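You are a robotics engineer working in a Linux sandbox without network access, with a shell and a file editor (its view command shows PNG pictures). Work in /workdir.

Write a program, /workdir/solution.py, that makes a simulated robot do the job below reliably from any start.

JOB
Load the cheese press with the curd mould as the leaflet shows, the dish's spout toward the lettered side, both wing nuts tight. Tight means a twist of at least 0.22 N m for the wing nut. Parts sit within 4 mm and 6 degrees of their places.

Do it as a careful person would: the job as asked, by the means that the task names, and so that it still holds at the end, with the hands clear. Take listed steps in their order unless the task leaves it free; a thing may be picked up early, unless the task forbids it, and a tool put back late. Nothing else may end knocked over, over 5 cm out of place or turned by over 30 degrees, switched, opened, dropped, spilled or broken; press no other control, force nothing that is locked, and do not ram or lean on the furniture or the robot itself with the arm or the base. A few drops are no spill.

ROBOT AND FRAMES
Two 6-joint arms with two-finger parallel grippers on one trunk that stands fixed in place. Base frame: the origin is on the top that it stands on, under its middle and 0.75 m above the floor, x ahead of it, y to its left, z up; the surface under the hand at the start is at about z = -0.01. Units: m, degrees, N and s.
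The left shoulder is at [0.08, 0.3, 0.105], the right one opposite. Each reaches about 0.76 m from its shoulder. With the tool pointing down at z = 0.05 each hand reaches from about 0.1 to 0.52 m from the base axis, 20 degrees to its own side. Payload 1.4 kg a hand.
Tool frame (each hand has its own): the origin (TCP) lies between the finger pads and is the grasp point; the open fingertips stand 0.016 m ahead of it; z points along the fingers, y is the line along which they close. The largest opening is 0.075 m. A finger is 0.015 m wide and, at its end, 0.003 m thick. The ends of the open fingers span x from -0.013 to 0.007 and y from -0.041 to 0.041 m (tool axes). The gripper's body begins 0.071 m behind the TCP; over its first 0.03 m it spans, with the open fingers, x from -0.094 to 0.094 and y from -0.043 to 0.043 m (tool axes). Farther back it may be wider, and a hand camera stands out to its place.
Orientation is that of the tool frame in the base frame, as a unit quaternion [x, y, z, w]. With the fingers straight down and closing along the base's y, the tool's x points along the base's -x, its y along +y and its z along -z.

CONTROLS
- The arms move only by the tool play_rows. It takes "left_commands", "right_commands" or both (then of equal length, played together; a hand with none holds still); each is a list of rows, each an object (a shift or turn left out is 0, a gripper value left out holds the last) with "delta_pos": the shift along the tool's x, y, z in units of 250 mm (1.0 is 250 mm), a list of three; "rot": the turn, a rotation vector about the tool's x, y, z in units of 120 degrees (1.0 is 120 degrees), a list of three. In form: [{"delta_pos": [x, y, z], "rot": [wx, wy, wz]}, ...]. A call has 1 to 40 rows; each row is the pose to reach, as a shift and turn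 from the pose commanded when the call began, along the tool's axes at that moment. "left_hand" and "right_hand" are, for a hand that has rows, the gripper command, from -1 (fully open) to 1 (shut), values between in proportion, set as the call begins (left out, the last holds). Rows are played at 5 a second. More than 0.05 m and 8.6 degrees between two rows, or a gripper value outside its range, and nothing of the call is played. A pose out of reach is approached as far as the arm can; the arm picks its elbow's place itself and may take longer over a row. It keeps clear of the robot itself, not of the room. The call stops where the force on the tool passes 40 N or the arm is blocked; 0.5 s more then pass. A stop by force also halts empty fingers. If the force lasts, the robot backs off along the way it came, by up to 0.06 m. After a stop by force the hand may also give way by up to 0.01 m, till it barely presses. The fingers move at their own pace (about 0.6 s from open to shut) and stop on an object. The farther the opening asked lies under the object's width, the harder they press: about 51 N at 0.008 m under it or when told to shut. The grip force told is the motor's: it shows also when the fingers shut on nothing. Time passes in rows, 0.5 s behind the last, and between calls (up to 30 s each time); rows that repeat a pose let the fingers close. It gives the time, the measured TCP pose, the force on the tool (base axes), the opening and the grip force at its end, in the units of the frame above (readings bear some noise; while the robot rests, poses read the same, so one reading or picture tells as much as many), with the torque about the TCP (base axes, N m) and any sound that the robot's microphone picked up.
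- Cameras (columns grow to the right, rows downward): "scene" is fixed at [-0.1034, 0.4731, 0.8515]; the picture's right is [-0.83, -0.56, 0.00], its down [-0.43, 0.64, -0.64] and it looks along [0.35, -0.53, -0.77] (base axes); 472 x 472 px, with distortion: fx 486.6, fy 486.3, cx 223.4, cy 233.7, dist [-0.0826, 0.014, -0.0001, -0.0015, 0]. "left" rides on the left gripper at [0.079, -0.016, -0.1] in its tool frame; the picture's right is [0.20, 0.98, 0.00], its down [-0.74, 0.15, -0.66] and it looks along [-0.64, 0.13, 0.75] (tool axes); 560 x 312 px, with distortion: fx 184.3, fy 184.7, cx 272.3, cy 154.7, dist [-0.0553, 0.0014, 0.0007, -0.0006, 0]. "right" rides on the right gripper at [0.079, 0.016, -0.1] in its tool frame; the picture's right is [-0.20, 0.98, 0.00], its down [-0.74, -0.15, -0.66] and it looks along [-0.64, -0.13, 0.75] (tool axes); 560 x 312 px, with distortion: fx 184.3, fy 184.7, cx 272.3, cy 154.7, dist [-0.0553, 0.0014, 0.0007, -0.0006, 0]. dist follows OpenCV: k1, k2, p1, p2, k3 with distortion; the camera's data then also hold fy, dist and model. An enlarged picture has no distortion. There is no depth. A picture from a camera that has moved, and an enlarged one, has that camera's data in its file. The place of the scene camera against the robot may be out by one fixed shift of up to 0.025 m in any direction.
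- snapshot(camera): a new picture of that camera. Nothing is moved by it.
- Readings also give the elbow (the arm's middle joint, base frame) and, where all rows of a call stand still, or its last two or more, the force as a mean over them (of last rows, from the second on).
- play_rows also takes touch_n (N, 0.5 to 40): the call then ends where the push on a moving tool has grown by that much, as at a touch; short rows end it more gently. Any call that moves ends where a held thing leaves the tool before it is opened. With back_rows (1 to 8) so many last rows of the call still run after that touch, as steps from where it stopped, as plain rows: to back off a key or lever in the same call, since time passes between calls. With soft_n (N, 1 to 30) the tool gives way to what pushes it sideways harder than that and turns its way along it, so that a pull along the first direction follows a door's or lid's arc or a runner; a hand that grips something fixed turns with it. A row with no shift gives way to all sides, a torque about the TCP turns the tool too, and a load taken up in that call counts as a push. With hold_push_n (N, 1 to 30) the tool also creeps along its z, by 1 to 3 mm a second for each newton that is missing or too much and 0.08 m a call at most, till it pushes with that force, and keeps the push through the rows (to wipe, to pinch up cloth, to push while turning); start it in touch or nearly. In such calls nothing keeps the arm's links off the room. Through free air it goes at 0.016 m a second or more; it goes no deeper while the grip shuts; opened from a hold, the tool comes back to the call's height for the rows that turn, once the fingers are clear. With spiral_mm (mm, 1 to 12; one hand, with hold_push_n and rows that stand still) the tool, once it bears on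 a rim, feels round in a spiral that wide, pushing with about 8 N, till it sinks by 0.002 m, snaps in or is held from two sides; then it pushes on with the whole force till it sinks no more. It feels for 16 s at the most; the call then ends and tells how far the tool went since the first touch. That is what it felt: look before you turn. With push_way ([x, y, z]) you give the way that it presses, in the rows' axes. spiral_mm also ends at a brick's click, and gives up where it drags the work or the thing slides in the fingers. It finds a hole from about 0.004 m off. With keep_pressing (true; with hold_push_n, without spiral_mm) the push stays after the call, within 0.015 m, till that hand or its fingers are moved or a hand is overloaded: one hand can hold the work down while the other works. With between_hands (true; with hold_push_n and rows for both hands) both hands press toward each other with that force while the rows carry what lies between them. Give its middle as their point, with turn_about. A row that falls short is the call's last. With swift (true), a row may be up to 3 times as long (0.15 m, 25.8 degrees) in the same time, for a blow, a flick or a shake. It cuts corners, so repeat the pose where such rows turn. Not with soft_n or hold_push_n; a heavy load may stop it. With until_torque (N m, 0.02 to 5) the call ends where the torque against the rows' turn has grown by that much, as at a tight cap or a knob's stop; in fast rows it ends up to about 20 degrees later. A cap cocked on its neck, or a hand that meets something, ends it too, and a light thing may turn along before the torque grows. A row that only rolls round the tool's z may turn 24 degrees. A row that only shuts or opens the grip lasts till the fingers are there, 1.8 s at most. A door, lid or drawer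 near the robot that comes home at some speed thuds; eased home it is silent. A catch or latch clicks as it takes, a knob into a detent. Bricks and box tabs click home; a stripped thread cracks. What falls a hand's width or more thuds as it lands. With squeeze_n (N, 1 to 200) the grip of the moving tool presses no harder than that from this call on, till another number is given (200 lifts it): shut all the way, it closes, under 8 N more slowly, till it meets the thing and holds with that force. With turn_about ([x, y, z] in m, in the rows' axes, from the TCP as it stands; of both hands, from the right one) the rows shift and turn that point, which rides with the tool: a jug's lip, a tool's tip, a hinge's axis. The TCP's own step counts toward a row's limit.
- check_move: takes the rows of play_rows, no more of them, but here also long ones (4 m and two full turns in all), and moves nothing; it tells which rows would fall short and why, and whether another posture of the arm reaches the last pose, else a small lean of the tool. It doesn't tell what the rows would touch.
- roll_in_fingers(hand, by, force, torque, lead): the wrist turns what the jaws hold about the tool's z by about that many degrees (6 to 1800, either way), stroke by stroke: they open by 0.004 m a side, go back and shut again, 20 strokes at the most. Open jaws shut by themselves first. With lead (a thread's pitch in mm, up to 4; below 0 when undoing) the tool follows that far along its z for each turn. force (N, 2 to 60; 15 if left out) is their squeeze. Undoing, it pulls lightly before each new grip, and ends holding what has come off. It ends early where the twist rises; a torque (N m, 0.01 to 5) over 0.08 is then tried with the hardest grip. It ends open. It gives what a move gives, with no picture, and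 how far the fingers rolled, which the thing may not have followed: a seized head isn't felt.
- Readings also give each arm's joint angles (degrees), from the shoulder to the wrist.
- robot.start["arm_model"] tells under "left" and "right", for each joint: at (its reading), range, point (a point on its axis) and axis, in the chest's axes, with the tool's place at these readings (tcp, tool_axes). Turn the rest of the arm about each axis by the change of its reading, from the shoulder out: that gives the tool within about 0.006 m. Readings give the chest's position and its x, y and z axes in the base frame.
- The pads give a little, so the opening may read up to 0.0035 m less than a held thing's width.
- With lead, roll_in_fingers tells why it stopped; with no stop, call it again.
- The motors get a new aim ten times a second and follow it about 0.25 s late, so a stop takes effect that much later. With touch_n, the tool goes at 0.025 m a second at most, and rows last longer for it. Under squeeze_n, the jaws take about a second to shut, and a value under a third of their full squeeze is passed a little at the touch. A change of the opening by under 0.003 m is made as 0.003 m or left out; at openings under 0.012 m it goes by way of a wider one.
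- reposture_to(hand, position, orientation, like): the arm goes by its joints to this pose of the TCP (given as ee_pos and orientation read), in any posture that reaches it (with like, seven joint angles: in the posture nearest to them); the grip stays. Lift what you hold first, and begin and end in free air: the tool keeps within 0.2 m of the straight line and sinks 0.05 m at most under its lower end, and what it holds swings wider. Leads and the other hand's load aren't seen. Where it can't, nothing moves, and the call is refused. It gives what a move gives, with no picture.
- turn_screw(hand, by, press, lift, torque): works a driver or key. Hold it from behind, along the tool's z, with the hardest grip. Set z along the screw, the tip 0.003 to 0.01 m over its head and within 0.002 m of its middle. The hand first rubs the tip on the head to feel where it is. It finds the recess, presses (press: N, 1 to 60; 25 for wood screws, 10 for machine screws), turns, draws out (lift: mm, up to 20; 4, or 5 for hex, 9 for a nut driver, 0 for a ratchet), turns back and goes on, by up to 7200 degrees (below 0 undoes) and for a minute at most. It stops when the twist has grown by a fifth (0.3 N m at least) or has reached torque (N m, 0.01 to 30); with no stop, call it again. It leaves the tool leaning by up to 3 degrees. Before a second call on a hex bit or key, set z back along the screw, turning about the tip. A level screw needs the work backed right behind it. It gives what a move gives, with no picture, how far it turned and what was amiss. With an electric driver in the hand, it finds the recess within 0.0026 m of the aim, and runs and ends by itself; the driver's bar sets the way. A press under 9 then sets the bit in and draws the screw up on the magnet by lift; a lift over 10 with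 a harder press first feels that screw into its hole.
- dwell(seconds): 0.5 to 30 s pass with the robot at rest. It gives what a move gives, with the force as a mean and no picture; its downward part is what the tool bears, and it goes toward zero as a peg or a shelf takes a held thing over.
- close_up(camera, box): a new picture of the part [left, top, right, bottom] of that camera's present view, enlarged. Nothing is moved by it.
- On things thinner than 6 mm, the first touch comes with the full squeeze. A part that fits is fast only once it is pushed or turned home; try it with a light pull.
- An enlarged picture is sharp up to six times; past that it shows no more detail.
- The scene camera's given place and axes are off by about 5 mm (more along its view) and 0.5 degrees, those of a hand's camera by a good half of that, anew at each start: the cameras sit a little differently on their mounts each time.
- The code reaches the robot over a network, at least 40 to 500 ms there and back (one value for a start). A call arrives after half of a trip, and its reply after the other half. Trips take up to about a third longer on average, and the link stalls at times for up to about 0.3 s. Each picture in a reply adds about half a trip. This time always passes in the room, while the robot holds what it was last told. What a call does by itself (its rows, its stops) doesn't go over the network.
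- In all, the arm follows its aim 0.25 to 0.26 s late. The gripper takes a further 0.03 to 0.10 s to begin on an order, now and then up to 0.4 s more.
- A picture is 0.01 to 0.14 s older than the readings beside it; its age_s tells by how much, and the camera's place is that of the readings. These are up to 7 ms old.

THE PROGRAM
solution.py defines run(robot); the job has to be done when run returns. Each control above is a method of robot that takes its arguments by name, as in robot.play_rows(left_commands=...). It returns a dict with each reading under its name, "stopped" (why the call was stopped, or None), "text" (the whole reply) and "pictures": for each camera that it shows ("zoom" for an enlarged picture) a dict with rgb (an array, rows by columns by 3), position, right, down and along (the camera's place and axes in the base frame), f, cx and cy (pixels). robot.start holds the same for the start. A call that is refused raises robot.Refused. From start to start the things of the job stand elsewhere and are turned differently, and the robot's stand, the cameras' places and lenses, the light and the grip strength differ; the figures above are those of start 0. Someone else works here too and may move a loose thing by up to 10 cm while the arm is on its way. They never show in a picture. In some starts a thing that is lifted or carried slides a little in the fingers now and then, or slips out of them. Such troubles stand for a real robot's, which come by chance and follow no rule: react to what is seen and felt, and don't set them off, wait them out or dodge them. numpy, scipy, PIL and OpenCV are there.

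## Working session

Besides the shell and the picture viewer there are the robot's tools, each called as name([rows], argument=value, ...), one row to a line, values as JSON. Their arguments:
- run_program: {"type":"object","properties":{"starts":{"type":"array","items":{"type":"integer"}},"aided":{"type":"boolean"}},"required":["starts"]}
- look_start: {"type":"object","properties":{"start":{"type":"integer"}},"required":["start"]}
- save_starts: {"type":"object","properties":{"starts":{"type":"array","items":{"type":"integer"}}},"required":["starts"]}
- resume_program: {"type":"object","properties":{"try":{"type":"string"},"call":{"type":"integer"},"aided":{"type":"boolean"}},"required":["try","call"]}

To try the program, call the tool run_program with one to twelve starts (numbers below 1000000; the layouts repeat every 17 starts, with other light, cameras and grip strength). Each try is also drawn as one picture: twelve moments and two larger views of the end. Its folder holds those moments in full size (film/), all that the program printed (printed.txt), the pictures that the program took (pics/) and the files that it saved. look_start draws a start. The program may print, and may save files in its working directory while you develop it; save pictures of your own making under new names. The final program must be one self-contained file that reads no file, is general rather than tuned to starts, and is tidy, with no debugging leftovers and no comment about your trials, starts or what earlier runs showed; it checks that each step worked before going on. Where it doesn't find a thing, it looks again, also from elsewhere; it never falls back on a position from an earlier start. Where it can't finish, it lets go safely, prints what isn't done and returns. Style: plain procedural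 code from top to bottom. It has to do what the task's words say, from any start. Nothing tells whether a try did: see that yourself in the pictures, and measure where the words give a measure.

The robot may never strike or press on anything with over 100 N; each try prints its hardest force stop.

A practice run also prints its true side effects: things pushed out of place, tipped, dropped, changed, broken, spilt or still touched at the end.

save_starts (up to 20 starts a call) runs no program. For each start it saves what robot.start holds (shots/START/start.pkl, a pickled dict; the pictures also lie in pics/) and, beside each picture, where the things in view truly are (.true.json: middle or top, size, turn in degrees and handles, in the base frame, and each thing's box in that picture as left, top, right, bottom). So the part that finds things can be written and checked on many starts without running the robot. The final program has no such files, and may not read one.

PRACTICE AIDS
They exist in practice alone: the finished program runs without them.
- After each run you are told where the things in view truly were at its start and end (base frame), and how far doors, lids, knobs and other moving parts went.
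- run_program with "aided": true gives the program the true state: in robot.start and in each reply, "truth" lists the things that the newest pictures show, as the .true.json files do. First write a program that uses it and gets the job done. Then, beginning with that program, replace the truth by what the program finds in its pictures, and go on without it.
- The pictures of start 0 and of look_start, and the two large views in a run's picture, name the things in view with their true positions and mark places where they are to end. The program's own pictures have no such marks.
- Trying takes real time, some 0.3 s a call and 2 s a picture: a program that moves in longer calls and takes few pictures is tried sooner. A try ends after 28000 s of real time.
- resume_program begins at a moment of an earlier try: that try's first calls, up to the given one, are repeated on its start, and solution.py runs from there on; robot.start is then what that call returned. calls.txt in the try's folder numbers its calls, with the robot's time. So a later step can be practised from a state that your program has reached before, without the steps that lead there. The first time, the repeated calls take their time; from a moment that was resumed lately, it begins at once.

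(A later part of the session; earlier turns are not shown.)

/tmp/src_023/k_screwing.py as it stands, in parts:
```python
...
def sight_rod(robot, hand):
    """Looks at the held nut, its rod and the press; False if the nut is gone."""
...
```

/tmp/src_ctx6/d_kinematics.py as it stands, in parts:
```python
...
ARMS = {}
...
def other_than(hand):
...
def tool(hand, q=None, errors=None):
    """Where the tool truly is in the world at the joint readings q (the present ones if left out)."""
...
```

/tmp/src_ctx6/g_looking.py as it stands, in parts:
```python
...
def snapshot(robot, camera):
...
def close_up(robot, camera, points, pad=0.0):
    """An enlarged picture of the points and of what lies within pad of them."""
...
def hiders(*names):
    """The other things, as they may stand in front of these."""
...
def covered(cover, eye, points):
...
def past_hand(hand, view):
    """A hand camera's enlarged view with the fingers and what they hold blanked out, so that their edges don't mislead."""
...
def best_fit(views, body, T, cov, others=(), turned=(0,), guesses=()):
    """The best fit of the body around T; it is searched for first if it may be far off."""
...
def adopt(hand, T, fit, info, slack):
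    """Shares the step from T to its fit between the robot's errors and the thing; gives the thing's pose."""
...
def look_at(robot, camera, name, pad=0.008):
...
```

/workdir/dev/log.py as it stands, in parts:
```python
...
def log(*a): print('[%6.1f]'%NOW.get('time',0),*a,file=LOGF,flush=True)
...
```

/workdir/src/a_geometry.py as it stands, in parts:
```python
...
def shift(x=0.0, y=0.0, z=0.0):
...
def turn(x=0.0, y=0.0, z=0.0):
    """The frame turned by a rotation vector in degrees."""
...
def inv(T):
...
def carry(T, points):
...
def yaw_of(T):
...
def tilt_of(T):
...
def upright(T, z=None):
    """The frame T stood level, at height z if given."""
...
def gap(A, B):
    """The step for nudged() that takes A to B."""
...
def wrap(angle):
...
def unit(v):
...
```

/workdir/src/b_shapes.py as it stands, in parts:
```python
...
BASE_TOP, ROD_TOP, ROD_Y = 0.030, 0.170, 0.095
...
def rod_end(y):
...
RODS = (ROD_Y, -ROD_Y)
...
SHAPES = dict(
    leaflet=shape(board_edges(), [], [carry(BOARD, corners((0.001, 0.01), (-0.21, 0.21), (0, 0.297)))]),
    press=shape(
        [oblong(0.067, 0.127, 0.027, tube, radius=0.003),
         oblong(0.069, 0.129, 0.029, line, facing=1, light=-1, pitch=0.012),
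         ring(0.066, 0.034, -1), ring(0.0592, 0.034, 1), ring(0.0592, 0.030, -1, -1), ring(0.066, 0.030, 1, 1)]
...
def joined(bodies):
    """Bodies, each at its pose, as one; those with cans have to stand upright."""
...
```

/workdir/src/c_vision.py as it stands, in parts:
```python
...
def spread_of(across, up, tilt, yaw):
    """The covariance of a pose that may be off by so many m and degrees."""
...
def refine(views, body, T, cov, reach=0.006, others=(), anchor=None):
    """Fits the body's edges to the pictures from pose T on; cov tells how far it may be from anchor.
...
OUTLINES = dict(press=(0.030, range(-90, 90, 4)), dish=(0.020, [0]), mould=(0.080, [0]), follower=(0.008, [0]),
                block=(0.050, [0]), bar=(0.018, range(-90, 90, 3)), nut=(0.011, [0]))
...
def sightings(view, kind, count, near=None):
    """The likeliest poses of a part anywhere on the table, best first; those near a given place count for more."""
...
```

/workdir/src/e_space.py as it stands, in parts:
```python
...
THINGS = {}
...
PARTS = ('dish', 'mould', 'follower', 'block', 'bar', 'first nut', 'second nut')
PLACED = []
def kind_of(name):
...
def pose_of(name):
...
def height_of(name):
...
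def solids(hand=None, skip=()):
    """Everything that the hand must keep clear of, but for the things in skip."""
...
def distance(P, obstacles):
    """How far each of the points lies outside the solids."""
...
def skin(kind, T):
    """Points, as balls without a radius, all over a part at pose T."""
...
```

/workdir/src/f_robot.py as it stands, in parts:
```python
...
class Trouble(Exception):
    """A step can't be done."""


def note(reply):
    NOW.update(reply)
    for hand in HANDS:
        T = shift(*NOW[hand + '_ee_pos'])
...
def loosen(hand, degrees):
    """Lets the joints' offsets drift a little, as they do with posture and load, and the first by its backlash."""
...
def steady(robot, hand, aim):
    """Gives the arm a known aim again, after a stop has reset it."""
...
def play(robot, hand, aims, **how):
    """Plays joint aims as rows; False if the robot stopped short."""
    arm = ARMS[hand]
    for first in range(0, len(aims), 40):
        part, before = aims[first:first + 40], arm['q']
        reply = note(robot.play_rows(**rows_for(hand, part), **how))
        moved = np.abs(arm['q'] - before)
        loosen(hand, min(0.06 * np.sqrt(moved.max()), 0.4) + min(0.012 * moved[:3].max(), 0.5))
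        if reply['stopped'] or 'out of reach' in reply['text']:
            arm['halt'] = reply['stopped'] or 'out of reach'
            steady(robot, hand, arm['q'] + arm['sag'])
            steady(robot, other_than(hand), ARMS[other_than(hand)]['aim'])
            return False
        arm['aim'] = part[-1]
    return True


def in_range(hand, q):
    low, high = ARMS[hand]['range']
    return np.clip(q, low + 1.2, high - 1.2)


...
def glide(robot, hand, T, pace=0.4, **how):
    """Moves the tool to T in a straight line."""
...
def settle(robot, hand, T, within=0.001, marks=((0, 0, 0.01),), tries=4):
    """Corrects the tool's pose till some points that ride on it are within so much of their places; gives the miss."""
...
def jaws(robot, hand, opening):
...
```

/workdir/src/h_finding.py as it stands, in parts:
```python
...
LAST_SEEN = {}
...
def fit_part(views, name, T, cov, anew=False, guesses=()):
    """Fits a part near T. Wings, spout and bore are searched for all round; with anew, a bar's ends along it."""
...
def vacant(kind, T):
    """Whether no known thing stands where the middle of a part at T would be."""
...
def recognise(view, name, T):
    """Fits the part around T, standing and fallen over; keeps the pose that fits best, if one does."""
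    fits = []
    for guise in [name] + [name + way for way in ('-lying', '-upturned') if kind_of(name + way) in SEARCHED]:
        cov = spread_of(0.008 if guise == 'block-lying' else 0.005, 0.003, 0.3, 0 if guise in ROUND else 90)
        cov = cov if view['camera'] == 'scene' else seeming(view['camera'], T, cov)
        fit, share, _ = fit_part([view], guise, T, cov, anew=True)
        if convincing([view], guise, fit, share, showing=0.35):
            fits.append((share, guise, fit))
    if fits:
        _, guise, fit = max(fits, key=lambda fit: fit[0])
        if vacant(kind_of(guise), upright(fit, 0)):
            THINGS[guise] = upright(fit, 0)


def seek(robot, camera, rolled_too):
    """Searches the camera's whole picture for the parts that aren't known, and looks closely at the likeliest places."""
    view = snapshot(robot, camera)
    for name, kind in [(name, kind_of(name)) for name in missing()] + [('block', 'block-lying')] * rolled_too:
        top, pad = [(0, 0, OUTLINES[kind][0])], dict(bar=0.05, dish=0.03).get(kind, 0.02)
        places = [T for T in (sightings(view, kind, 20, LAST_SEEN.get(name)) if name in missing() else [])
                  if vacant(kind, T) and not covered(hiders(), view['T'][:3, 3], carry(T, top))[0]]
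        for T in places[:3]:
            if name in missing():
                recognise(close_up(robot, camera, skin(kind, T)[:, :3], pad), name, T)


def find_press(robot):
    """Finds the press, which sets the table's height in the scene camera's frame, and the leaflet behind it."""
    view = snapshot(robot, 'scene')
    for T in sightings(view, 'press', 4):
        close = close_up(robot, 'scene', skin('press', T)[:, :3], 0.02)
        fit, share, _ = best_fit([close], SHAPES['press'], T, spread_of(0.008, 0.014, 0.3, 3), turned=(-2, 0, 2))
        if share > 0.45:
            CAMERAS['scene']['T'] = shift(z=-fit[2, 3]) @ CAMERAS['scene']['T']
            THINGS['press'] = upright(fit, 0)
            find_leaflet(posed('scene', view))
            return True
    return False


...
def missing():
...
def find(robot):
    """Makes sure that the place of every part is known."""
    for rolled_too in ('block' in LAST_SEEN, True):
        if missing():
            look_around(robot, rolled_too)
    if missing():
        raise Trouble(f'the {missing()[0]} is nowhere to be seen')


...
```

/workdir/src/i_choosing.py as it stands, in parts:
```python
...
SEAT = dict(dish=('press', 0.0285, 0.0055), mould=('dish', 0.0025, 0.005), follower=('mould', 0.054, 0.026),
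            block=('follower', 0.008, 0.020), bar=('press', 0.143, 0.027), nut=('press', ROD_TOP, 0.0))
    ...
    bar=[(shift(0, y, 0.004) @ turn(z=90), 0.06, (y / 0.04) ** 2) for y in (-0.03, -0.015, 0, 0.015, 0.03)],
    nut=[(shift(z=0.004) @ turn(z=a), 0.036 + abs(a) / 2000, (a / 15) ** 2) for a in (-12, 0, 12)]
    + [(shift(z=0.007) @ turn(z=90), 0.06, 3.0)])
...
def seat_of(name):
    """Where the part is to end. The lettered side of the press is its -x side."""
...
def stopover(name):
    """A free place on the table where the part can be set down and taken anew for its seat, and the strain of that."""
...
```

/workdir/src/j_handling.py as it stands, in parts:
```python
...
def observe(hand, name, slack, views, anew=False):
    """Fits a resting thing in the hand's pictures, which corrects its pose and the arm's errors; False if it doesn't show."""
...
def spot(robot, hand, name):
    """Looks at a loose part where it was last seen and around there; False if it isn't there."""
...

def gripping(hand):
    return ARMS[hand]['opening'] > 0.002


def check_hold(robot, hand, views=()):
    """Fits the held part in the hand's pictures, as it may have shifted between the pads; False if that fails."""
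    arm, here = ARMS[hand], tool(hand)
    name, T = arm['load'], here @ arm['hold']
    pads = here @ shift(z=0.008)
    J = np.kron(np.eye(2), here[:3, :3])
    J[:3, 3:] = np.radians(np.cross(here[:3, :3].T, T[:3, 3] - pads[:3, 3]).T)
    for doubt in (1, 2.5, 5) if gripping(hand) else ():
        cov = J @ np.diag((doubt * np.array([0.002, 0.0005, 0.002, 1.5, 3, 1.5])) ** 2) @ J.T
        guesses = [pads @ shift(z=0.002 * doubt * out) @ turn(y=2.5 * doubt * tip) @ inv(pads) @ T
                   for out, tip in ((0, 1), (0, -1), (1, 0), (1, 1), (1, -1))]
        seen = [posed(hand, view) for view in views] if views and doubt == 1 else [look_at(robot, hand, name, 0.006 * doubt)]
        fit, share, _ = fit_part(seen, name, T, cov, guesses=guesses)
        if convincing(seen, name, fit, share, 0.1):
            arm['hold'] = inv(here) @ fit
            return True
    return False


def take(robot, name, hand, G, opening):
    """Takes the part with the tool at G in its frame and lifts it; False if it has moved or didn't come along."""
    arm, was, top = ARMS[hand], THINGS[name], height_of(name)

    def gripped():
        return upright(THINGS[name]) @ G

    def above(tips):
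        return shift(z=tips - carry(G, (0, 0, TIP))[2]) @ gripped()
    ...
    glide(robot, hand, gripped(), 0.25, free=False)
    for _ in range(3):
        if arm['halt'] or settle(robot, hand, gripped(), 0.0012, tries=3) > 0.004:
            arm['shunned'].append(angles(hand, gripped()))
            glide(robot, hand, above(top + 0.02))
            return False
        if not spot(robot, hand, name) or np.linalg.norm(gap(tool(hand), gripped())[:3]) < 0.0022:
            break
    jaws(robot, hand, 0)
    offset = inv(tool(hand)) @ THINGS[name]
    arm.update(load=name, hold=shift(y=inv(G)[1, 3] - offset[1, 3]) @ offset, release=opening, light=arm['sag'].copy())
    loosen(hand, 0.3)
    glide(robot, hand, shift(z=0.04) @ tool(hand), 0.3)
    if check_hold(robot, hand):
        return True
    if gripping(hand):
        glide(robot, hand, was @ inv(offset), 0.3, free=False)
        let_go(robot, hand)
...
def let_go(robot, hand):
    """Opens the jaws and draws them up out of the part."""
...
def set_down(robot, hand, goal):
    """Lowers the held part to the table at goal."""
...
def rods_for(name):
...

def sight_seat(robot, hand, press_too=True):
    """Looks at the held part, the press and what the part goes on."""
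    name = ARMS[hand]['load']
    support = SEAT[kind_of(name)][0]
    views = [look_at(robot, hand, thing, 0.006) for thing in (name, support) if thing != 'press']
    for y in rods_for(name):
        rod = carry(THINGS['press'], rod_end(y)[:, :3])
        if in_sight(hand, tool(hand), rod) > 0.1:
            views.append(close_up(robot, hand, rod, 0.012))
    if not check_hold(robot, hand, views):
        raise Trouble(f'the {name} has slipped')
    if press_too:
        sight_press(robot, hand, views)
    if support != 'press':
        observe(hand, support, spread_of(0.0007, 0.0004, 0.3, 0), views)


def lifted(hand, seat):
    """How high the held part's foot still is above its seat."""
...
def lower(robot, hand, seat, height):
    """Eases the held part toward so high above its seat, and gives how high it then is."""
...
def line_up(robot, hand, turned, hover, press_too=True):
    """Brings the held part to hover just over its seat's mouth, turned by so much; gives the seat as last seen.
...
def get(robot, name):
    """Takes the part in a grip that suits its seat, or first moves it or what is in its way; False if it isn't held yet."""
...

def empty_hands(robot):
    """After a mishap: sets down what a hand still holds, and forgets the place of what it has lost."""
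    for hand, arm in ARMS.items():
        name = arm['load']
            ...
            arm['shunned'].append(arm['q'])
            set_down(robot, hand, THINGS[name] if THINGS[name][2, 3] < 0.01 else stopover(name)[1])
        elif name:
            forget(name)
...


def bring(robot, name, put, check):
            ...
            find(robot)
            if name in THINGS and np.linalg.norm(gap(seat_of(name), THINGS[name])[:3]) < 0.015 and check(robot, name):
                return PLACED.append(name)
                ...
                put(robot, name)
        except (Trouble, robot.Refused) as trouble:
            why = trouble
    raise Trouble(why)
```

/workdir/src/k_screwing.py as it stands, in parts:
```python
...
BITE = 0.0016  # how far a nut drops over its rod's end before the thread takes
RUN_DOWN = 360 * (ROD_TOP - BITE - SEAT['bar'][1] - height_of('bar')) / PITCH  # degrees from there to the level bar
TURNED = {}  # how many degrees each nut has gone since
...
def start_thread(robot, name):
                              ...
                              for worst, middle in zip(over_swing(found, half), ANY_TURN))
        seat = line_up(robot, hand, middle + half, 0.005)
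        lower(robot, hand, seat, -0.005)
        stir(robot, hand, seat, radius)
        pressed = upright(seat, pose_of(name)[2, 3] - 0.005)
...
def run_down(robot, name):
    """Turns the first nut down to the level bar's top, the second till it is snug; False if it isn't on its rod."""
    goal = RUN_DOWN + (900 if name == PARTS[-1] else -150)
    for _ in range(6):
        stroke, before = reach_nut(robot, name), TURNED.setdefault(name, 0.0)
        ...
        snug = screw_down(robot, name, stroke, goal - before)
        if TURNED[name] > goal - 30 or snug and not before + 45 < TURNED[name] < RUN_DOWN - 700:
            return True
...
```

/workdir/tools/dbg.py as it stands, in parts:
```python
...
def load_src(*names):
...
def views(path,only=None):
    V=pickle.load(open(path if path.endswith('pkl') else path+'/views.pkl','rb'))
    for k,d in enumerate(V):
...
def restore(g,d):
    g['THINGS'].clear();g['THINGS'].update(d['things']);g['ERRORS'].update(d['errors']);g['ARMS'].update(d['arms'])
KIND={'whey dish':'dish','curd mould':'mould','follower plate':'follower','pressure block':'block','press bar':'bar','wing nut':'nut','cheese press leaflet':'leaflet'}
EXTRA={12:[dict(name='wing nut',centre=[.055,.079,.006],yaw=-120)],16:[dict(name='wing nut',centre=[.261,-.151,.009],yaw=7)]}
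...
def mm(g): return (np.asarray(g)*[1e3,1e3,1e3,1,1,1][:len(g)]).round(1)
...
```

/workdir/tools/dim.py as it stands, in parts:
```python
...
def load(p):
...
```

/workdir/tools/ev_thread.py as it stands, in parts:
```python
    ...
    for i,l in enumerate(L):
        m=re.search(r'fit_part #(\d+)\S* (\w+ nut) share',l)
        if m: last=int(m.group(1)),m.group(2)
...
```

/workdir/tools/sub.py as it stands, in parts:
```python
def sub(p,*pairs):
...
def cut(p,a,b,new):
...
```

View /tmp/a.png

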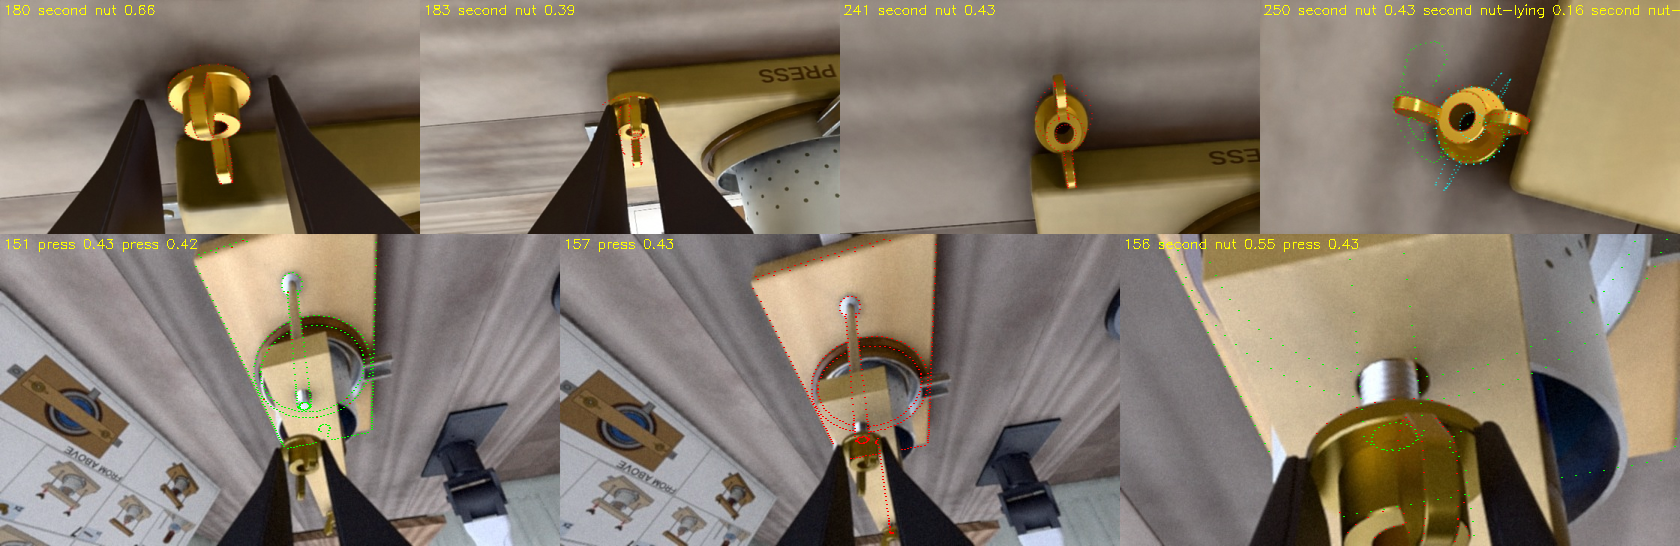

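```bash
cd /workdir && cat tools/show.py; awk '/CHECKPOINT bar/{f=1} f' runs/034_start45/log.txt | grep -E "fit_p|stir|travel" | sed -E 's/ +/ /g; s/first nut //' | cut -c1-100 | sed -n 8,26p
```

```text
"""show.py run n n n ... [-c cols] [-s scale] [-raw]: the kept views with their fits (prior not drawn)"""
import sys;sys.path.insert(0,'/workdir/tools')
from dbg import *
import os
if os.path.exists("/tmp/a.png"): os.remove("/tmp/a.png")
a=sys.argv[1:];opt=lambda k,d:(float(a.pop(a.index(k)+1)),a.remove(k))[0] if k in a else d
cols=int(opt('-c',2));sc=opt('-s',1);raw=opt('-raw',0);gain=opt('-g',1)
g=load_src();V=views('/workdir/runs/'+a[0],set(map(int,a[1:])));ims=[];L=[]
for n in map(int,a[1:]):
    d=V[n];v=d['view'];fits=d.get('fits') or []
    im=draw(g,v,[] if raw else [(f[0] if isinstance(f[0],dict) else g['kind_of'](f[0]),v['T']@g['inv'](f[5])@f[3]) for f in fits[-3:]],gain=gain)
    ims.append(cv2.resize(im,None,fx=sc,fy=sc,interpolation=cv2.INTER_AREA if sc<1 else cv2.INTER_CUBIC));L.append('%d %s'%(n,' '.join('%s %.2f'%(f[0] if isinstance(f[0],str) else '',f[4]) for f in fits)))
sheet(ims,'/tmp/a.png',cols,L);print(ims[0].shape)
[1051.7] fit_part #202,203 share 0.52 step [-0. -0.1 -0. -0.3 0.3 1.4]
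[1051.7] fit_press #204,202,203 press share 0.40 step [-3.3 3.3 5. 0.8 0.1 0.1]
[1051.7] fit_press #204,202,203 press share 0.43 step [ 0. -0.1 0.1 -0. 0. 0.1]
[1065.1] fit_part #205,206 share 0.53 step [ 0. 0.1 -0.1 -0.3 -0.1 -0.3]
[1065.1] fit_press #207,205,206 press share 0.52 step [ 0.8 0. 0.2 0. -0. -0.2]
[1081.4] fit_part #208,209 share 0.53 step [ 0. -0.2 0.1 -0. -0. 0.1]
[1081.4] fit_press #210,208,209 press share 0.73 step [ 0. -0.8 0.2 -0.1 -0. -0.2]
[1093.6] stir [ 0.2 -1.5 0.4 0.5 -0.2 -0.1] F[2. 4. 2.]
[1110.6] travel right q[ 58. 42. 24. 84. 72. -34.] miss [ 2.4 1.8 9.1 1.8 -1.1 -0.6]
[1110.6] fit_part #211,212 share 0.54 step [-0.2 0.2 0.3 0.5 0.5 -0.1]
[1110.6] fit_press #213,211,212 press share 0.40 step [ 3.3 -0.3 0.8 0. -0.1 -0.4]
[1119.2] fit_part #214,215 share 0.53 step [-0. -0.1 0. -0.2 -0.1 0. ]
[1119.2] fit_press #216,214,215 press share 0.33 step [-4.4 -4.1 -0.9 -0.6 0.6 0.3]
[1119.2] fit_press #216,214,215 press share 0.32 step [ 0.1 -1.1 0.6 -0. 0. 0.1]
[1128.0] fit_part #217,218 share 0.53 step [ 0. -0.1 0. -0.2 -0. -0.1]
[1128.0] fit_press #219,217,218 press share 0.69 step [ 0.2 5.1 0.4 0.5 -0.4 0.3]
[1144.5] fit_part #220,221 share 0.54 step [ 0. 0.3 -0.1 0.1 0. -0. ]
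[1144.5] fit_press #222,220,221 press share 0.40 step [ 0.1 0.6 -1.1 0. -0. 0. ]
[1160.8] fit_part #223,224 share 0.54 step [-0. -0.4 0.2 0.2 0.1 -0.1]
```

```bash
cd /workdir && python3 tools/show.py 034_start36 181 182 184 -c 3 && cp /tmp/a.png /tmp/b.png && python3 tools/show.py 034_start45 204 210 208 -c 3 && python3 - <<'E'
import cv2,numpy as np
a=cv2.imread('/tmp/a.png');b=cv2.imread('/tmp/b.png')
cv2.imwrite('/tmp/a.png',np.vstack([b,a]))
E
```

```text
(312, 560, 3)
(312, 560, 3)
```

View /tmp/a.png

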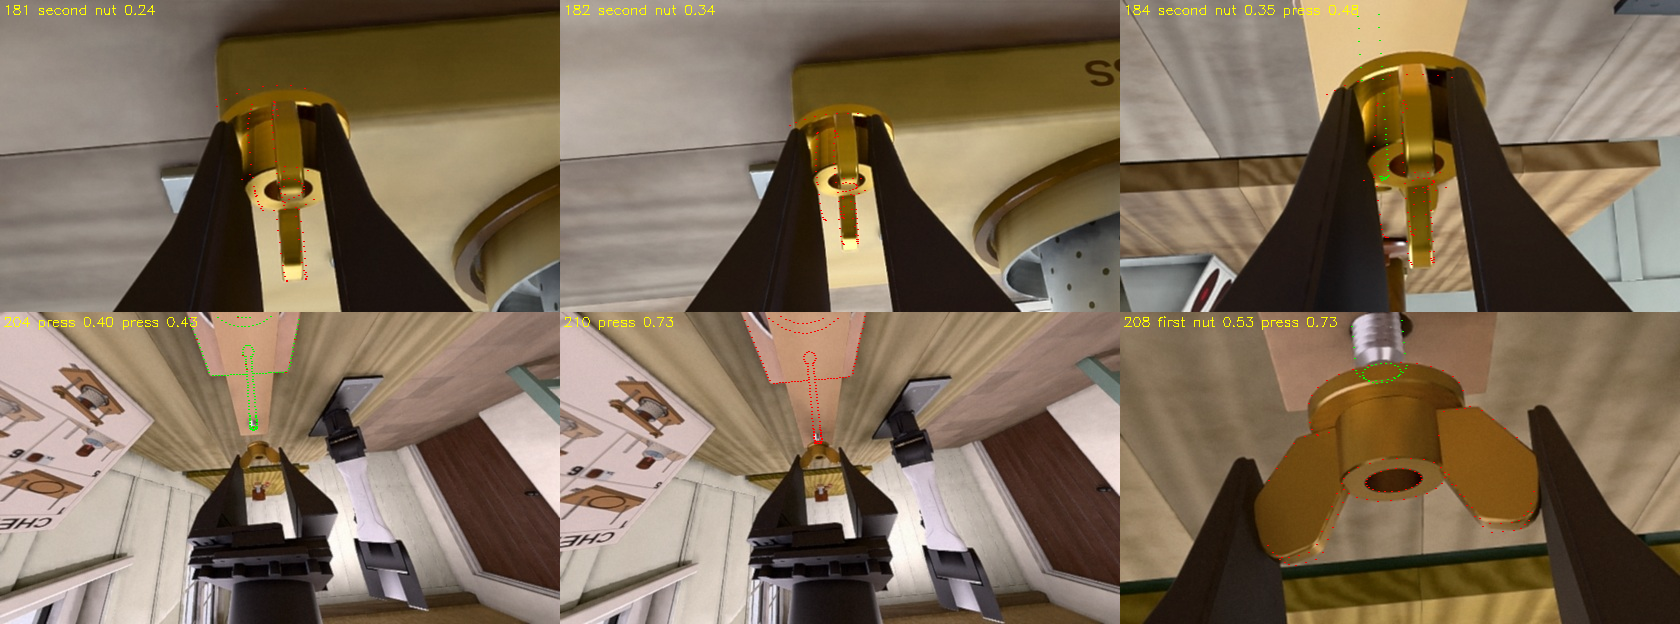

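```bash
cd /workdir && cat > tools/ev_depth.py <<'E'
import sys,re;sys.path.insert(0,'/workdir/tools')
from dbg import *
g=load_src();globals().update({k:v for k,v in g.items() if k not in('mm',)})
rows=[]
for pat in sys.argv[1:]:
  for r in sorted(glob.glob('/workdir/runs/'+pat)):
    V=pickle.load(open(r+'/views.pkl','rb'));L=open(r+'/log.txt').read().split('\n')
    last=first=None
    for i,l in enumerate(L):
        m=re.search(r'fit_part #(\d+)\S* (\w+ nut) share',l)
        if 'jaws' in l: first=None;seen=False
        if m:
            last=int(m.group(1)),m.group(2);first=first or last
        elif 'fit_part' in l and ' bar ' not in l: last=None
        m=re.search(r'fit_press #(\S+)',l)
        if m: ids=list(map(int,m.group(1).split(',')))
        if ' stir ' in l and last and not seen:
            seen=True;d=V[last[0]];h=d['tag'];name=last[1]
            if h=='scene' or d['arms'][h]['load']!=name: continue
            f=[f for f in d['fits'] if f[0]==name][-1];p=[f for f in V[ids[0]]['fits'] if f[0]=='press'][-1]
            M=d['arms'][h]['mount'];N=inv(f[5])@f[3];P=inv(p[5])@p[3]
            f0=V[first[0]]['fits'][0];N0=inv(f0[5])@f0[1];N1=inv(f0[5])@f0[3]
            t=min([t for t in d['truth'] if t['name']=='wing nut'],key=lambda t:np.linalg.norm(np.array(t['centre'])-f[3][:3,3]))
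            fin=[u for u in V[-1]['truth'] if u['name']=='wing nut' and np.linalg.norm(np.subtract(u['centre'],t['centre'])[:2])<.011]
            dish=[u for u in V[-1]['truth'] if 'dish' in u['name']]
            if not fin or not dish: continue
            restore(g,V[ids[0]]);PLACED[:]=PARTS[:5]
            rod=np.r_[fin[0]['centre'][:2],dish[0]['centre'][2]-.0385+ROD_TOP]
            true=THINGS['press'][:3,:3].T@(np.array(t['centre'])-rod)
            y=RODS[PARTS.index(name)-5]
            def err(N,P):
                e=carry(inv(P)@N,(0,0,.0116))-(0,y,ROD_TOP)-true
                ray=unit(np.array((0,y,ROD_TOP))-inv(P)[:3,3]);return 1e3*(e@ray)
            W=views(r,set(ids));vs=[past_hand(h,W[k]['view']) for k in ids];C=vs[0]['T']
            B=inv(THINGS['press'])@upright(THINGS['bar'],SEAT['bar'][1]);B0=shift(z=SEAT['bar'][1])
            fit,share,_=fit_part(vs,'bar',C@P@B0,spread_of(.004,.004,1,1))
            Pb=inv(C)@fit@inv(B0)
            row=[err(N,P),err(N0,P),err(N1,P),err(N,Pb),err(N0,Pb),err(N1,Pb)];rows.append(row)
            print(r.split('/')[-1][1:].replace('start',''),h[0],name[0],'o%.0f'%(1e3*d['arms'][h]['opening']),np.round(row,1),'%.2f'%share)
print('mean',np.mean(rows,0).round(1),'sd',np.std(rows,0).round(1))
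E
python3 tools/ev_depth.py '034_*' '032_*' | sed -E 's/ +/ /g; s/\[ /[/g' | sort -k2,3
```

```text
mean [2. 1.2 1.5 0.8 -0.1 0.3] sd [2.3 2.3 2.6 1.6 1.8 1.8]
32_1 l f o21 [0.6 0. -0.7 -0.4 -1. -1.7] 0.54
32_18 l f o15 [-0.6 -1. -1. -1. -1.4 -1.4] 0.66
32_19 l f o42 [0.6 -0.9 -0.4 0.3 -1.2 -0.7] 0.64
32_22 l f o21 [3.7 2.1 3.3 0.8 -0.8 0.4] 0.62
32_26 l f o21 [0.4 1.8 0.2 -0.2 1.3 -0.3] 0.57
32_29 l f o21 [0.6 1.5 0.5 0.5 1.4 0.4] 0.64
32_31 l f o15 [-0.6 -2. -1.4 -1.2 -2.6 -1.9] 0.55
32_33 l f o42 [0.7 -0.1 -0.1 0.4 -0.4 -0.4] 0.70
32_5 l f o21 [3.5 0.8 3.3 1.3 -1.4 1. ] 0.57
34_28 l f o15 [-0.5 -0. -0.2 -0. 0.5 0.3] 0.68
34_31 l f o15 [0.6 -0.2 0. -0.2 -1. -0.8] 0.55
34_36 l f o42 [0.9 0.8 0.6 -0.2 -0.2 -0.4] 0.67
34_41 l f o15 [0. -0.1 -0.3 -0.7 -0.9 -1.1] 0.69
34_42 l f o23 [0.1 -0.1 -0.7 0.8 0.6 0. ] 0.65
34_44 l f o15 [-0.6 -0.8 -1.3 -0.8 -1. -1.5] 0.58
34_47 l f o21 [0.4 1.7 0.2 0.5 1.8 0.3] 0.71
34_49 l f o15 [0.6 0.5 0.2 -0.8 -1. -1.2] 0.72
32_22 l s o15 [-0.9 -1.5 -1.1 -1.5 -2.2 -1.8] 0.77
32_5 l s o23 [0.2 0.1 0.1 0.6 0.5 0.6] 0.67
32_20 r f o23 [0. -0. -0.2 0.3 0.2 -0. ] 0.64
32_3 r f o15 [0.6 -0.1 0.3 0.6 -0. 0.3] 0.65
34_21 r f o23 [-0.5 -0.8 -0.8 0.5 0.3 0.3] 0.58
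34_34 r f o14 [-1.2 -3.9 -6.9 0.9 -1.8 -4.7] 0.68
34_45 r f o42 [3.9 4. 4. 0.4 0.5 0.5] 0.52
34_45 r f o42 [5.1 5.2 5. 0.5 0.6 0.4] 0.47
32_1 r s o15 [1.7 1.2 1.1 2.1 1.6 1.5] 0.56
32_18 r s o15 [0.4 -0.2 0.1 0.9 0.3 0.5] 0.75
32_18 r s o21 [3.6 1.5 3.2 0.1 -2. -0.2] 0.68
32_19 r s o15 [5.5 1.5 4.6 1.2 -2.8 0.3] 0.70
32_20 r s o21 [1.3 -0.3 1.2 -0.1 -1.7 -0.2] 0.77
32_26 r s o14 [5.1 0.7 4.2 0.5 -3.9 -0.4] 0.62
32_29 r s o15 [4.9 4.7 5.1 1.3 1. 1.4] 0.75
32_3 r s o15 [1.3 1. 1.4 0.5 0.2 0.6] 0.76
32_31 r s o21 [7.3 6.4 7.2 3. 2.1 2.9] 0.71
32_33 r s o14 [3.6 4.8 3.5 4.6 5.8 4.6] 0.61
34_21 r s o23 [-0.5 -0.8 -0.5 -0.3 -0.6 -0.4] 0.65
34_28 r s o15 [5.6 5.8 5.8 0.3 0.5 0.6] 0.68
34_31 r s o14 [4.5 -1.3 3.6 4.4 -1.4 3.5] 0.54
34_34 r s o21 [4. 3.4 4.4 1.5 0.8 1.8] 0.67
34_41 r s o23 [0.3 0.3 0.5 0.3 0.3 0.5] 0.65
34_42 r s o15 [5. 1.5 2.4 1.1 -2.4 -1.5] 0.69
34_44 r s o15 [3.3 3.2 3.1 3.1 3. 2.9] 0.68
34_45 r s o21 [5.5 4.7 5.4 -0. -0.8 -0.1] 0.53
34_47 r s o21 [5.2 2.7 4.6 7.7 5.2 7.1] 0.53
34_49 r s o23 [5. 5. 5. 0.2 0.2 0.3] 0.68
```

```bash
cd /workdir && python3 - <<'E'
s=open('tools/ev_depth.py').read()
a=s.index("            B=inv(THINGS['press'])");b=s.index("            print(r.split")
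s=s[:a]+'''            B0=shift(z=SEAT['bar'][1]);T=THINGS['press']
            for v in vs: v['T']=T@inv(P);v['cover']=[(v['cover'][0][0],v['T']@inv(M))]
            cov=spread_of(.003,.003,.7,.7)
            names=['press']+PLACED[:4];others=[(SHAPES['nut'],T@inv(P)@N)]+[(SHAPES['nut'],THINGS[n]) for n in PARTS[5:] if n!=name and n in THINGS]
            loaded=joined([(SHAPES[n],inv(T)@upright(THINGS[n])) for n in names]+[(SHAPES['bar'],B0)])
            f1,share,info=best_fit(vs,loaded,T,cov,others)
            play=spread_of(0.0007,0.0007,0.2,0.2)
            f2=refine(vs,dict(loaded,edges=SHAPES['press']['edges']),f1,np.linalg.inv(np.linalg.inv(cov)+info)+play,.0015,others)[0]
            ends=np.vstack([rod_end(y)])
            f3=refine(vs,dict(loaded,edges=ends),f1,play,.0015,others)[0]
            fb=best_fit(vs,SHAPES['bar'],T@B0,spread_of(.004,.004,1,1),others)[0]
            pt=carry(fb,(0,y,.027))-carry(T,(0,y,ROD_TOP))
            f4=refine(vs,dict(loaded,edges=ends),shift(*pt)@T,spread_of(.0007,.0007,0,0),.0015,others)[0]
            def full(f):
                Q=P@inv(T)@f;e=carry(inv(Q)@N,(0,0,.0116))-(0,y,ROD_TOP)-true
                return 1e3*np.hypot(*e[:2])
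            row=[full(f) for f in (T,f1,f2,f3,fb@inv(B0),f4)];rows.append(row)
'''+s[b:]
open('tools/ev_depth2.py','w').write(s)
E
python3 tools/ev_depth2.py '034_*' '032_*' | sed -E 's/ +/ /g; s/\[ /[/g' | sort -k2,3 | awk '$2!="l" || NR%3==0'
```

```text
mean [2. 1.9 1.8 1.7 1.5 1.2] sd [1.7 1.3 1.5 1.3 1. 1. ]
32_18 l f o15 [1. 1.8 1.6 1.8 1.9 2. ] 0.64
32_26 l f o21 [1. 1.4 1.1 1.4 1.8 1.8] 0.48
32_33 l f o42 [1.2 1.6 1.1 1.3 0.8 0.6] 0.52
34_31 l f o15 [0.4 0.1 0.2 0.2 1.2 0.8] 0.54
34_42 l f o23 [1. 1.4 1.4 1.4 1.7 1.5] 0.54
34_49 l f o15 [1. 1.5 1.2 1.5 1.3 1.3] 0.50
32_20 r f o23 [0.6 1.6 0.6 0.7 1.6 0.8] 0.59
32_3 r f o15 [0.2 0.8 0.1 0.3 0.8 0.4] 0.57
34_21 r f o23 [0.3 0.8 0.3 0.2 0.6 0.2] 0.51
34_34 r f o14 [0.8 2.3 3. 2.3 0.7 0.6] 0.58
34_45 r f o42 [3.2 3.1 4.3 3.5 1.7 1.1] 0.46
34_45 r f o42 [5.4 3.7 3.4 3.3 1.4 0.8] 0.44
32_1 r s o15 [2.9 3.6 3.3 2.3 3.5 2.7] 0.39
32_18 r s o15 [2.6 2.6 1.9 1.9 2.3 0.7] 0.42
32_18 r s o21 [3.5 2.2 1.8 1.1 1.7 0.6] 0.43
32_19 r s o15 [4.5 3.8 4.1 3.5 1.8 0.9] 0.42
32_20 r s o21 [1. 0.9 0.6 0.9 1.1 1.2] 0.56
32_26 r s o14 [4.2 1.8 3.4 1.3 1.3 0.1] 0.41
32_29 r s o15 [3.6 3.2 3.3 3. 1.2 1.1] 0.47
32_3 r s o15 [0.8 0.4 0.1 0.2 0.6 0.6] 0.56
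32_31 r s o21 [5.6 4.4 4.2 4.4 2.4 2.4] 0.44
32_33 r s o14 [2. 2.4 1.8 2.4 3.2 3.3] 0.39
34_21 r s o23 [0.2 0.3 0.5 0.3 1. 1.1] 0.48
34_28 r s o15 [4. 0.8 2.4 0.8 0.4 0.3] 0.47
34_31 r s o14 [2.8 1.5 1.2 0.9 3.6 3.1] 0.46
34_34 r s o21 [2. 0.8 1.6 0.8 0.7 0.8] 0.47
34_41 r s o23 [0.7 1.3 1. 1.3 1.1 1. ] 0.45
34_42 r s o15 [4.4 4.2 4.4 4.1 1.9 1.4] 0.44
34_44 r s o15 [1.5 1.2 1.2 0.5 1.7 1.8] 0.48
34_45 r s o21 [6.3 6.3 6.3 6.6 0.4 0.9] 0.38
34_47 r s o21 [4. 3.8 3.8 3.7 5.6 5.7] 0.43
34_49 r s o23 [4.1 3.3 3.8 3.2 0.6 0. ] 0.45
```

```bash
cd /workdir && cat > tools/ev_hold.py <<'E'
import sys,re;sys.path.insert(0,'/workdir/tools')
from dbg import *
g=load_src();globals().update({k:v for k,v in g.items() if k not in('mm',)})
ims=[]
for pat in sys.argv[1:]:
  for r in sorted(glob.glob('/workdir/runs/'+pat)):
    V=pickle.load(open(r+'/views.pkl','rb'));was=None
    for n,d in enumerate(V):
        h=d['tag'];name=h!='scene' and d['arms'][h]['load']
        if name and not was and kind_of(name)=='nut' and d['fits'] and d['arms'][h]['opening']<.0147:
            W=views(r,{n});restore(g,d);f=d['fits'][0];v=dict(W[n]['view'],T=f[5]);here=tool(h);out=[]
            t=min([t for t in d['truth'] if t['name']=='wing nut'],key=lambda t:np.linalg.norm(np.array(t['centre'])-f[3][:3,3]))
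            def s(T,sh): return '%.2f %s y%.0f t%.0f'%(sh,mm(carry(inv(here)@T,(0,0,.009))),wrap(2*(yaw_of(T)-t['yaw']))/2,tilt_of(T))
            cov=f[2].copy();cov[5,5]+=100
            fit,share,_=fit_part([v],name,f[1],cov)
            print(r.split('/')[-1][1:].replace('start',''),n,'o%.1f'%(1e3*d['arms'][h]['opening']),'T',t['tilt'],s(f[1],0)[5:],'|',s(f[3],f[4]),'|',s(fit,share))
        was=name
E
python3 tools/ev_hold.py '034_*' '032_*' '027_*' | sed -E 's/ +/ /g; s/\[ /[/g'
```

```text
34_28 126 o14.4 T 0 [-0.6 -0. 9.9] y-0 t0 | 0.44 [-0.4 0.2 10.2] y-0 t0 | 0.43 [-0.3 0.2 10.1] y-0 t1
34_31 192 o14.5 T 0 [4.2 -0.1 12.3] y7 t0 | 0.60 [-1.8 0. 14.6] y1 t0 | 0.57 [-1.8 0. 14.6] y1 t0
34_34 121 o14.6 T 1 [0.2 -0.1 12.4] y11 t1 | 0.31 [0.4 -1.1 8.8] y7 t3 | 0.58 [-3.2 -0. 13.8] y0 t1
34_36 181 o14.6 T 2 [-1.4 0.1 13.8] y10 t0 | 0.24 [-3.6 -1. 10.8] y7 t0 | 0.60 [-5.9 0.1 13.4] y-0 t1
34_36 361 o2.7 T 19 [0.7 -0.1 11.6] y-1 t1 | 0.32 [0.2 0. 11. ] y1 t1 | 0.32 [0.2 0. 11. ] y0 t1
34_42 191 o14.6 T 2 [4.3 -0.1 14.6] y-2 t0 | 0.17 [3.1 0.2 14.8] y-1 t2 | 0.16 [2.9 0.3 15.1] y-1 t1
32_22 172 o13.5 T 2 [-0.8 0. 12.8] y-13 t2 | 0.53 [-5.2 0.3 15. ] y-1 t5 | 0.52 [-5. 0.3 14.7] y-1 t5
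32_26 172 o14.4 T 1 [0.7 -0.1 12.5] y11 t1 | 0.56 [-3.9 0.1 13.9] y-0 t1 | 0.55 [-3.9 0.1 13.8] y-0 t1
32_29 106 o2.9 T 3 [0.2 0. 13.6] y12 t0 | 0.20 [2.2 -0.1 15.4] y11 t1 | 0.21 [2.9 0.2 14.3] y7 t1
32_29 117 o14.2 T 5 [-3.1 -0.1 13. ] y-3 t1 | 0.51 [-1. 0.9 12.7] y1 t3 | 0.48 [-1.2 0.9 12.8] y1 t4
32_33 210 o14.1 T 1 [1.2 -0. 10.8] y-4 t0 | 0.60 [4.2 -0. 11. ] y1 t1 | 0.57 [4.2 -0. 11.1] y1 t1
32_5 171 o14.0 T 1 [-1.1 -0. 12.6] y2 t2 | 0.63 [-6. 0.6 14.4] y-0 t2 | 0.61 [-5.8 0.6 14.2] y-1 t2
27_11 162 o14.6 T 0 [0.8 -0.1 13.5] y-2 t0 | 0.63 [-2.5 0.1 12.7] y-0 t1 | 0.60 [-2.6 0.1 12.7] y-0 t1
27_16 170 o14.4 T 1 [1.5 0.1 12.2] y13 t1 | 0.25 [-2.3 -0.6 8.8] y7 t2 | 0.55 [-4.9 0.3 12.9] y-0 t2
27_25 115 o14.0 T 1 [4.3 -0.1 15.4] y-18 t1 | 0.47 [4.1 1. 11.9] y-1 t2 | 0.45 [4.1 1. 11.9] y-1 t2
27_30 139 o3.1 T 8 [0.2 0. 12.5] y-0 t1 | 0.17 [-0.5 -0.2 12.3] y0 t3 | 0.15 [-0.7 0. 12.4] y2 t1
```

```bash
cd /workdir && python3 - <<'E'
import sys;sys.path.insert(0,'tools')
from sub import *
sub('src/f_robot.py',
('''    """A step can't be done."""
''','''    """A step can't be done."""


class Lost(Trouble):
    """A part is nowhere to be seen."""
'''),
("""            steady(robot, other_than(hand), ARMS[other_than(hand)]['aim'])
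            return False
""","""            steady(robot, other_than(hand), ARMS[other_than(hand)]['aim'])
            if arm['load'] and not gripping(hand):
                raise Trouble(f'the {arm["load"]} has slipped out')
            return False
"""),
("""def in_range(hand, q):""","""def gripping(hand):
    return ARMS[hand]['opening'] > 0.002


def in_range(hand, q):"""))
sub('src/i_choosing.py',("nut=[(shift(z=0.004) @ turn(z=a)","nut=[(shift(z=0.0055) @ turn(z=a)"))
sub('src/h_finding.py',
("""        if vacant(kind_of(guise), upright(fit, 0)):
            THINGS[guise] = upright(fit, 0)
""","""        if vacant(kind_of(guise), upright(fit, T[2, 3])):
            THINGS[guise] = upright(fit, T[2, 3])
"""),
("""    for rolled_too in ('block' in LAST_SEEN, True):""","""    for fallen_too in (any(name in LAST_SEEN for name in missing()), True):"""),
("raise Trouble(f'the {missing()[0]} is nowhere","raise Lost(f'the {missing()[0]} is nowhere"))
cut('src/h_finding.py','def seek(','def find_press','''def likely_places(view, name, kind, level):
    """The three likeliest poses of the part on what stands so high, the table or more."""
    found = [shift(z=level) @ T for T in sightings(dict(view, T=shift(z=-level) @ view['T']), kind, 20, LAST_SEEN.get(name))]
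    return [T for T in found if vacant(kind, T) and distance(T[None, :3, 3], solids())[0] < 0.004
            and not covered(hiders(), view['T'][:3, 3], carry(T, [(0, 0, OUTLINES[kind][0])]))[0]][:3]


def seek(robot, camera, fallen_too):
    """Searches the camera's whole picture for the parts that aren't known, and looks closely at the likeliest places."""
    view, sought = snapshot(robot, camera), [(name, kind_of(name), 0) for name in PARTS]
    if fallen_too:
        sought += [('block', 'block-lying', 0), *product(PARTS[5:], ['nut'], (BASE_TOP, BAR_TOP))]
    for name, kind, level in sought:
        for T in likely_places(view, name, kind, level) if name in missing() else ():
            if name in missing():
                recognise(close_up(robot, camera, skin(kind, T)[:, :3], dict(bar=0.05, dish=0.03).get(kind, 0.02)), name, T)


''')
s=open('src/h_finding.py').read().replace('rolled_too','fallen_too');open('src/h_finding.py','w').write(s)
sub('src/j_handling.py',
("""def gripping(hand):
    return ARMS[hand]['opening'] > 0.002


""",""),
("""        guesses = [pads @ shift(z=0.002 * doubt * out)""","""        cov[5, 5] += 10 ** 2 * (kind_of(name) == 'nut')
        guesses = [pads @ shift(z=0.002 * doubt * out)"""),
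("""def take(robot""",'''def shut_on(robot, hand, name, opening):
    """Shuts the jaws on the part; False if they have a nut by a wing's faces or its thin flange, from which it would spring."""
    jaws(robot, hand, 0)
    if kind_of(name) != 'nut':
        return True
    if 0.017 < ARMS[hand]['opening'] < 0.03:
        jaws(robot, hand, opening)
        settle(robot, hand, shift(z=0.0025) @ tool(hand), tries=2)
        spot(robot, hand, name)
        jaws(robot, hand, 0)
    return 0.01 < ARMS[hand]['opening'] < 0.017 or ARMS[hand]['opening'] > 0.03


def take(robot'''),
("""    jaws(robot, hand, 0)
    offset = inv""","""    if not shut_on(robot, hand, name, opening):
        jaws(robot, hand, opening)
        glide(robot, hand, above(top + 0.02))
        return False
    offset = inv"""),
("""def sight_seat(""",'''def sight_rod(robot, hand, y, views):
    """Corrects the arm's errors by a look at the bar, which shows how far away the rod's end is, and then at that end."""
    press, bar, end = THINGS['press'], seat_of('bar'), THINGS['press'] @ shift(0, y, ROD_TOP)
    views = [past_hand(hand, view) for view in [look_at(robot, hand, 'bar'), *views]]
    fit, share, _ = best_fit(views, SHAPES['bar'], bar, spread_of(0.004, 0.004, 1, 1), hiders('bar', 'press'))
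    if share > 0.4:
        press = shift(*gap(end, fit @ inv(bar) @ end)[:3]) @ press
        fit = refine(views, dict(SHAPES['press'], edges=rod_end(y)), press, spread_of(0.0007, 0.0007, 0, 0), 0.0015,
                     hiders('press'))[0]
        loosen(hand, 0.3)
        adopt(hand, end, fit @ shift(0, y, ROD_TOP), np.linalg.inv(spread_of(0.0007, 0.0007, 1, 1)),
              spread_of(0.0002, 0.0002, 0.3, 0.3))


def sight_seat('''),
("""        observe(hand, support, spread_of(0.0007, 0.0004, 0.3, 0), views)
""","""        observe(hand, support, spread_of(0.0007, 0.0004, 0.3, 0), views)
    if kind_of(name) == 'nut':
        sight_rod(robot, hand, *rods_for(name), views)
"""),
("""def empty_hands(robot):""","""def at_seat(name):
    return name in PARTS and name in THINGS and np.linalg.norm(gap(seat_of(name), pose_of(name))[:3]) < 0.015


def empty_hands(robot):"""),
("""            set_down(robot, hand, THINGS[name] if THINGS[name][2, 3] < 0.01 else stopover(name)[1])
        elif name:""","""            elsewhere = THINGS[name][2, 3] > 0.01 or name in LAST_SEEN
            set_down(robot, hand, (stopover if name in PARTS else raised)(name)[1] if elsewhere else THINGS[name])
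        elif at_seat(name):
            let_go(robot, hand)
        elif name:"""),
("if name in THINGS and np.linalg.norm(gap(seat_of(name), THINGS[name])[:3]) < 0.015 and check(robot, name):","if at_seat(name) and check(robot, name):"),
("""        except (Trouble, robot.Refused) as trouble:
            why = trouble""","""        except Lost:
            raise
        except (Trouble, robot.Refused) as trouble:
            why = trouble"""))
sub('src/k_screwing.py',
("""        seat = line_up(robot, hand, middle + half, 0.005)
        lower(robot, hand, seat, -0.005)
""","""        seat = line_up(robot, hand, middle + half, 0.005, press_too=False)
        # A rod's end that is met lower than it seemed to be lies farther along the line of sight.
        sight = seat[:3, 3] - (tool(hand) @ arm['mount'])[:3, 3]
        seat = shift(*sight / sight[2] * min(lower(robot, hand, seat, -0.005) + 0.002, 0)) @ seat
"""),
("(ROD_TOP - BITE - SEAT['bar'][1] - height_of('bar'))","(ROD_TOP - BITE - BAR_TOP)"),
("""    goal = RUN_DOWN + (900 if name == PARTS[-1] else -150)
    for _ in range(6):""","""    goal, balks = RUN_DOWN + (900 if name == PARTS[-1] else -150), 0
    for _ in range(8):"""),
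("""        if TURNED[name] > goal - 30 or snug and not before + 45 < TURNED[name] < RUN_DOWN - 700:""",
"""        balks = balks + 1 if snug and TURNED[name] < before + 45 else 0
        if TURNED[name] > goal - 30 or snug and TURNED[name] > RUN_DOWN - 300 or balks == 3:"""))
E
grep -n "ROD_TOP\b.*=\|0\.030\|0\.034" src/b_shapes.py | head; sed -n '/^def route/,$p' src/e_space.py
```

```text
8:BASE_TOP, ROD_TOP, ROD_Y = 0.030, 0.170, 0.095
55:    return np.vstack([tube((0, y, 0.15), (0, y, 0.168), 0.004, pitch=0.002), ring(0.003, ROD_TOP, light=-1, y=y, n=24),
56:                      ring(0.004, ROD_TOP - 0.001, -1, y=y, n=24)])
74:         ring(0.066, 0.034, -1), ring(0.0592, 0.034, 1), ring(0.0592, 0.030, -1, -1), ring(0.066, 0.030, 1, 1)]
def route(hand, goal, margin=0.028):
    """The shortest way to the joint readings goal that keeps clear of everything, or None."""
    arm = ARMS[hand]
    balls, obstacles = finger_balls(arm['opening']), solids(hand, [arm['load']])
    if arm['load']:
        balls = np.vstack([balls, skin(kind_of(arm['load']), arm['hold'])])
    # A loose part may have been put anywhere since it was seen, so the way keeps above them all if it can.
    clutter = [(shift(), 2, 2, 0, max([0] + [height_of(name) for name in PARTS if name not in PLACED + [arm['load']]]))]

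    def need(room, slope, most):
        return np.minimum(np.minimum(room[0] + slope, room[-1] + slope[-1] - slope) - 0.002, most)

    best, least = None, 0.5
    for way in sorted(ways_to(hand, goal), key=len):
        T = tool(hand, way)
        room = np.minimum(ball_room(T, balls, obstacles), arm_room(hand, way, obstacles))
        wanted = need(room, 0.002 * np.arange(len(way)), margin)
        height = ball_room(T, balls, clutter)
        gone = np.r_[0, np.cumsum(np.linalg.norm(np.diff(T[:, :2, 3], axis=0), axis=1))]
        short = max(np.max((wanted - room) / np.maximum(wanted, 0.005)), np.max(need(height, 0.6 * gone, 0.015) - height) / 0.2)
        if short < least:
            best, least = way[1:], short
        if short < 0.02:
            break
    return best
```

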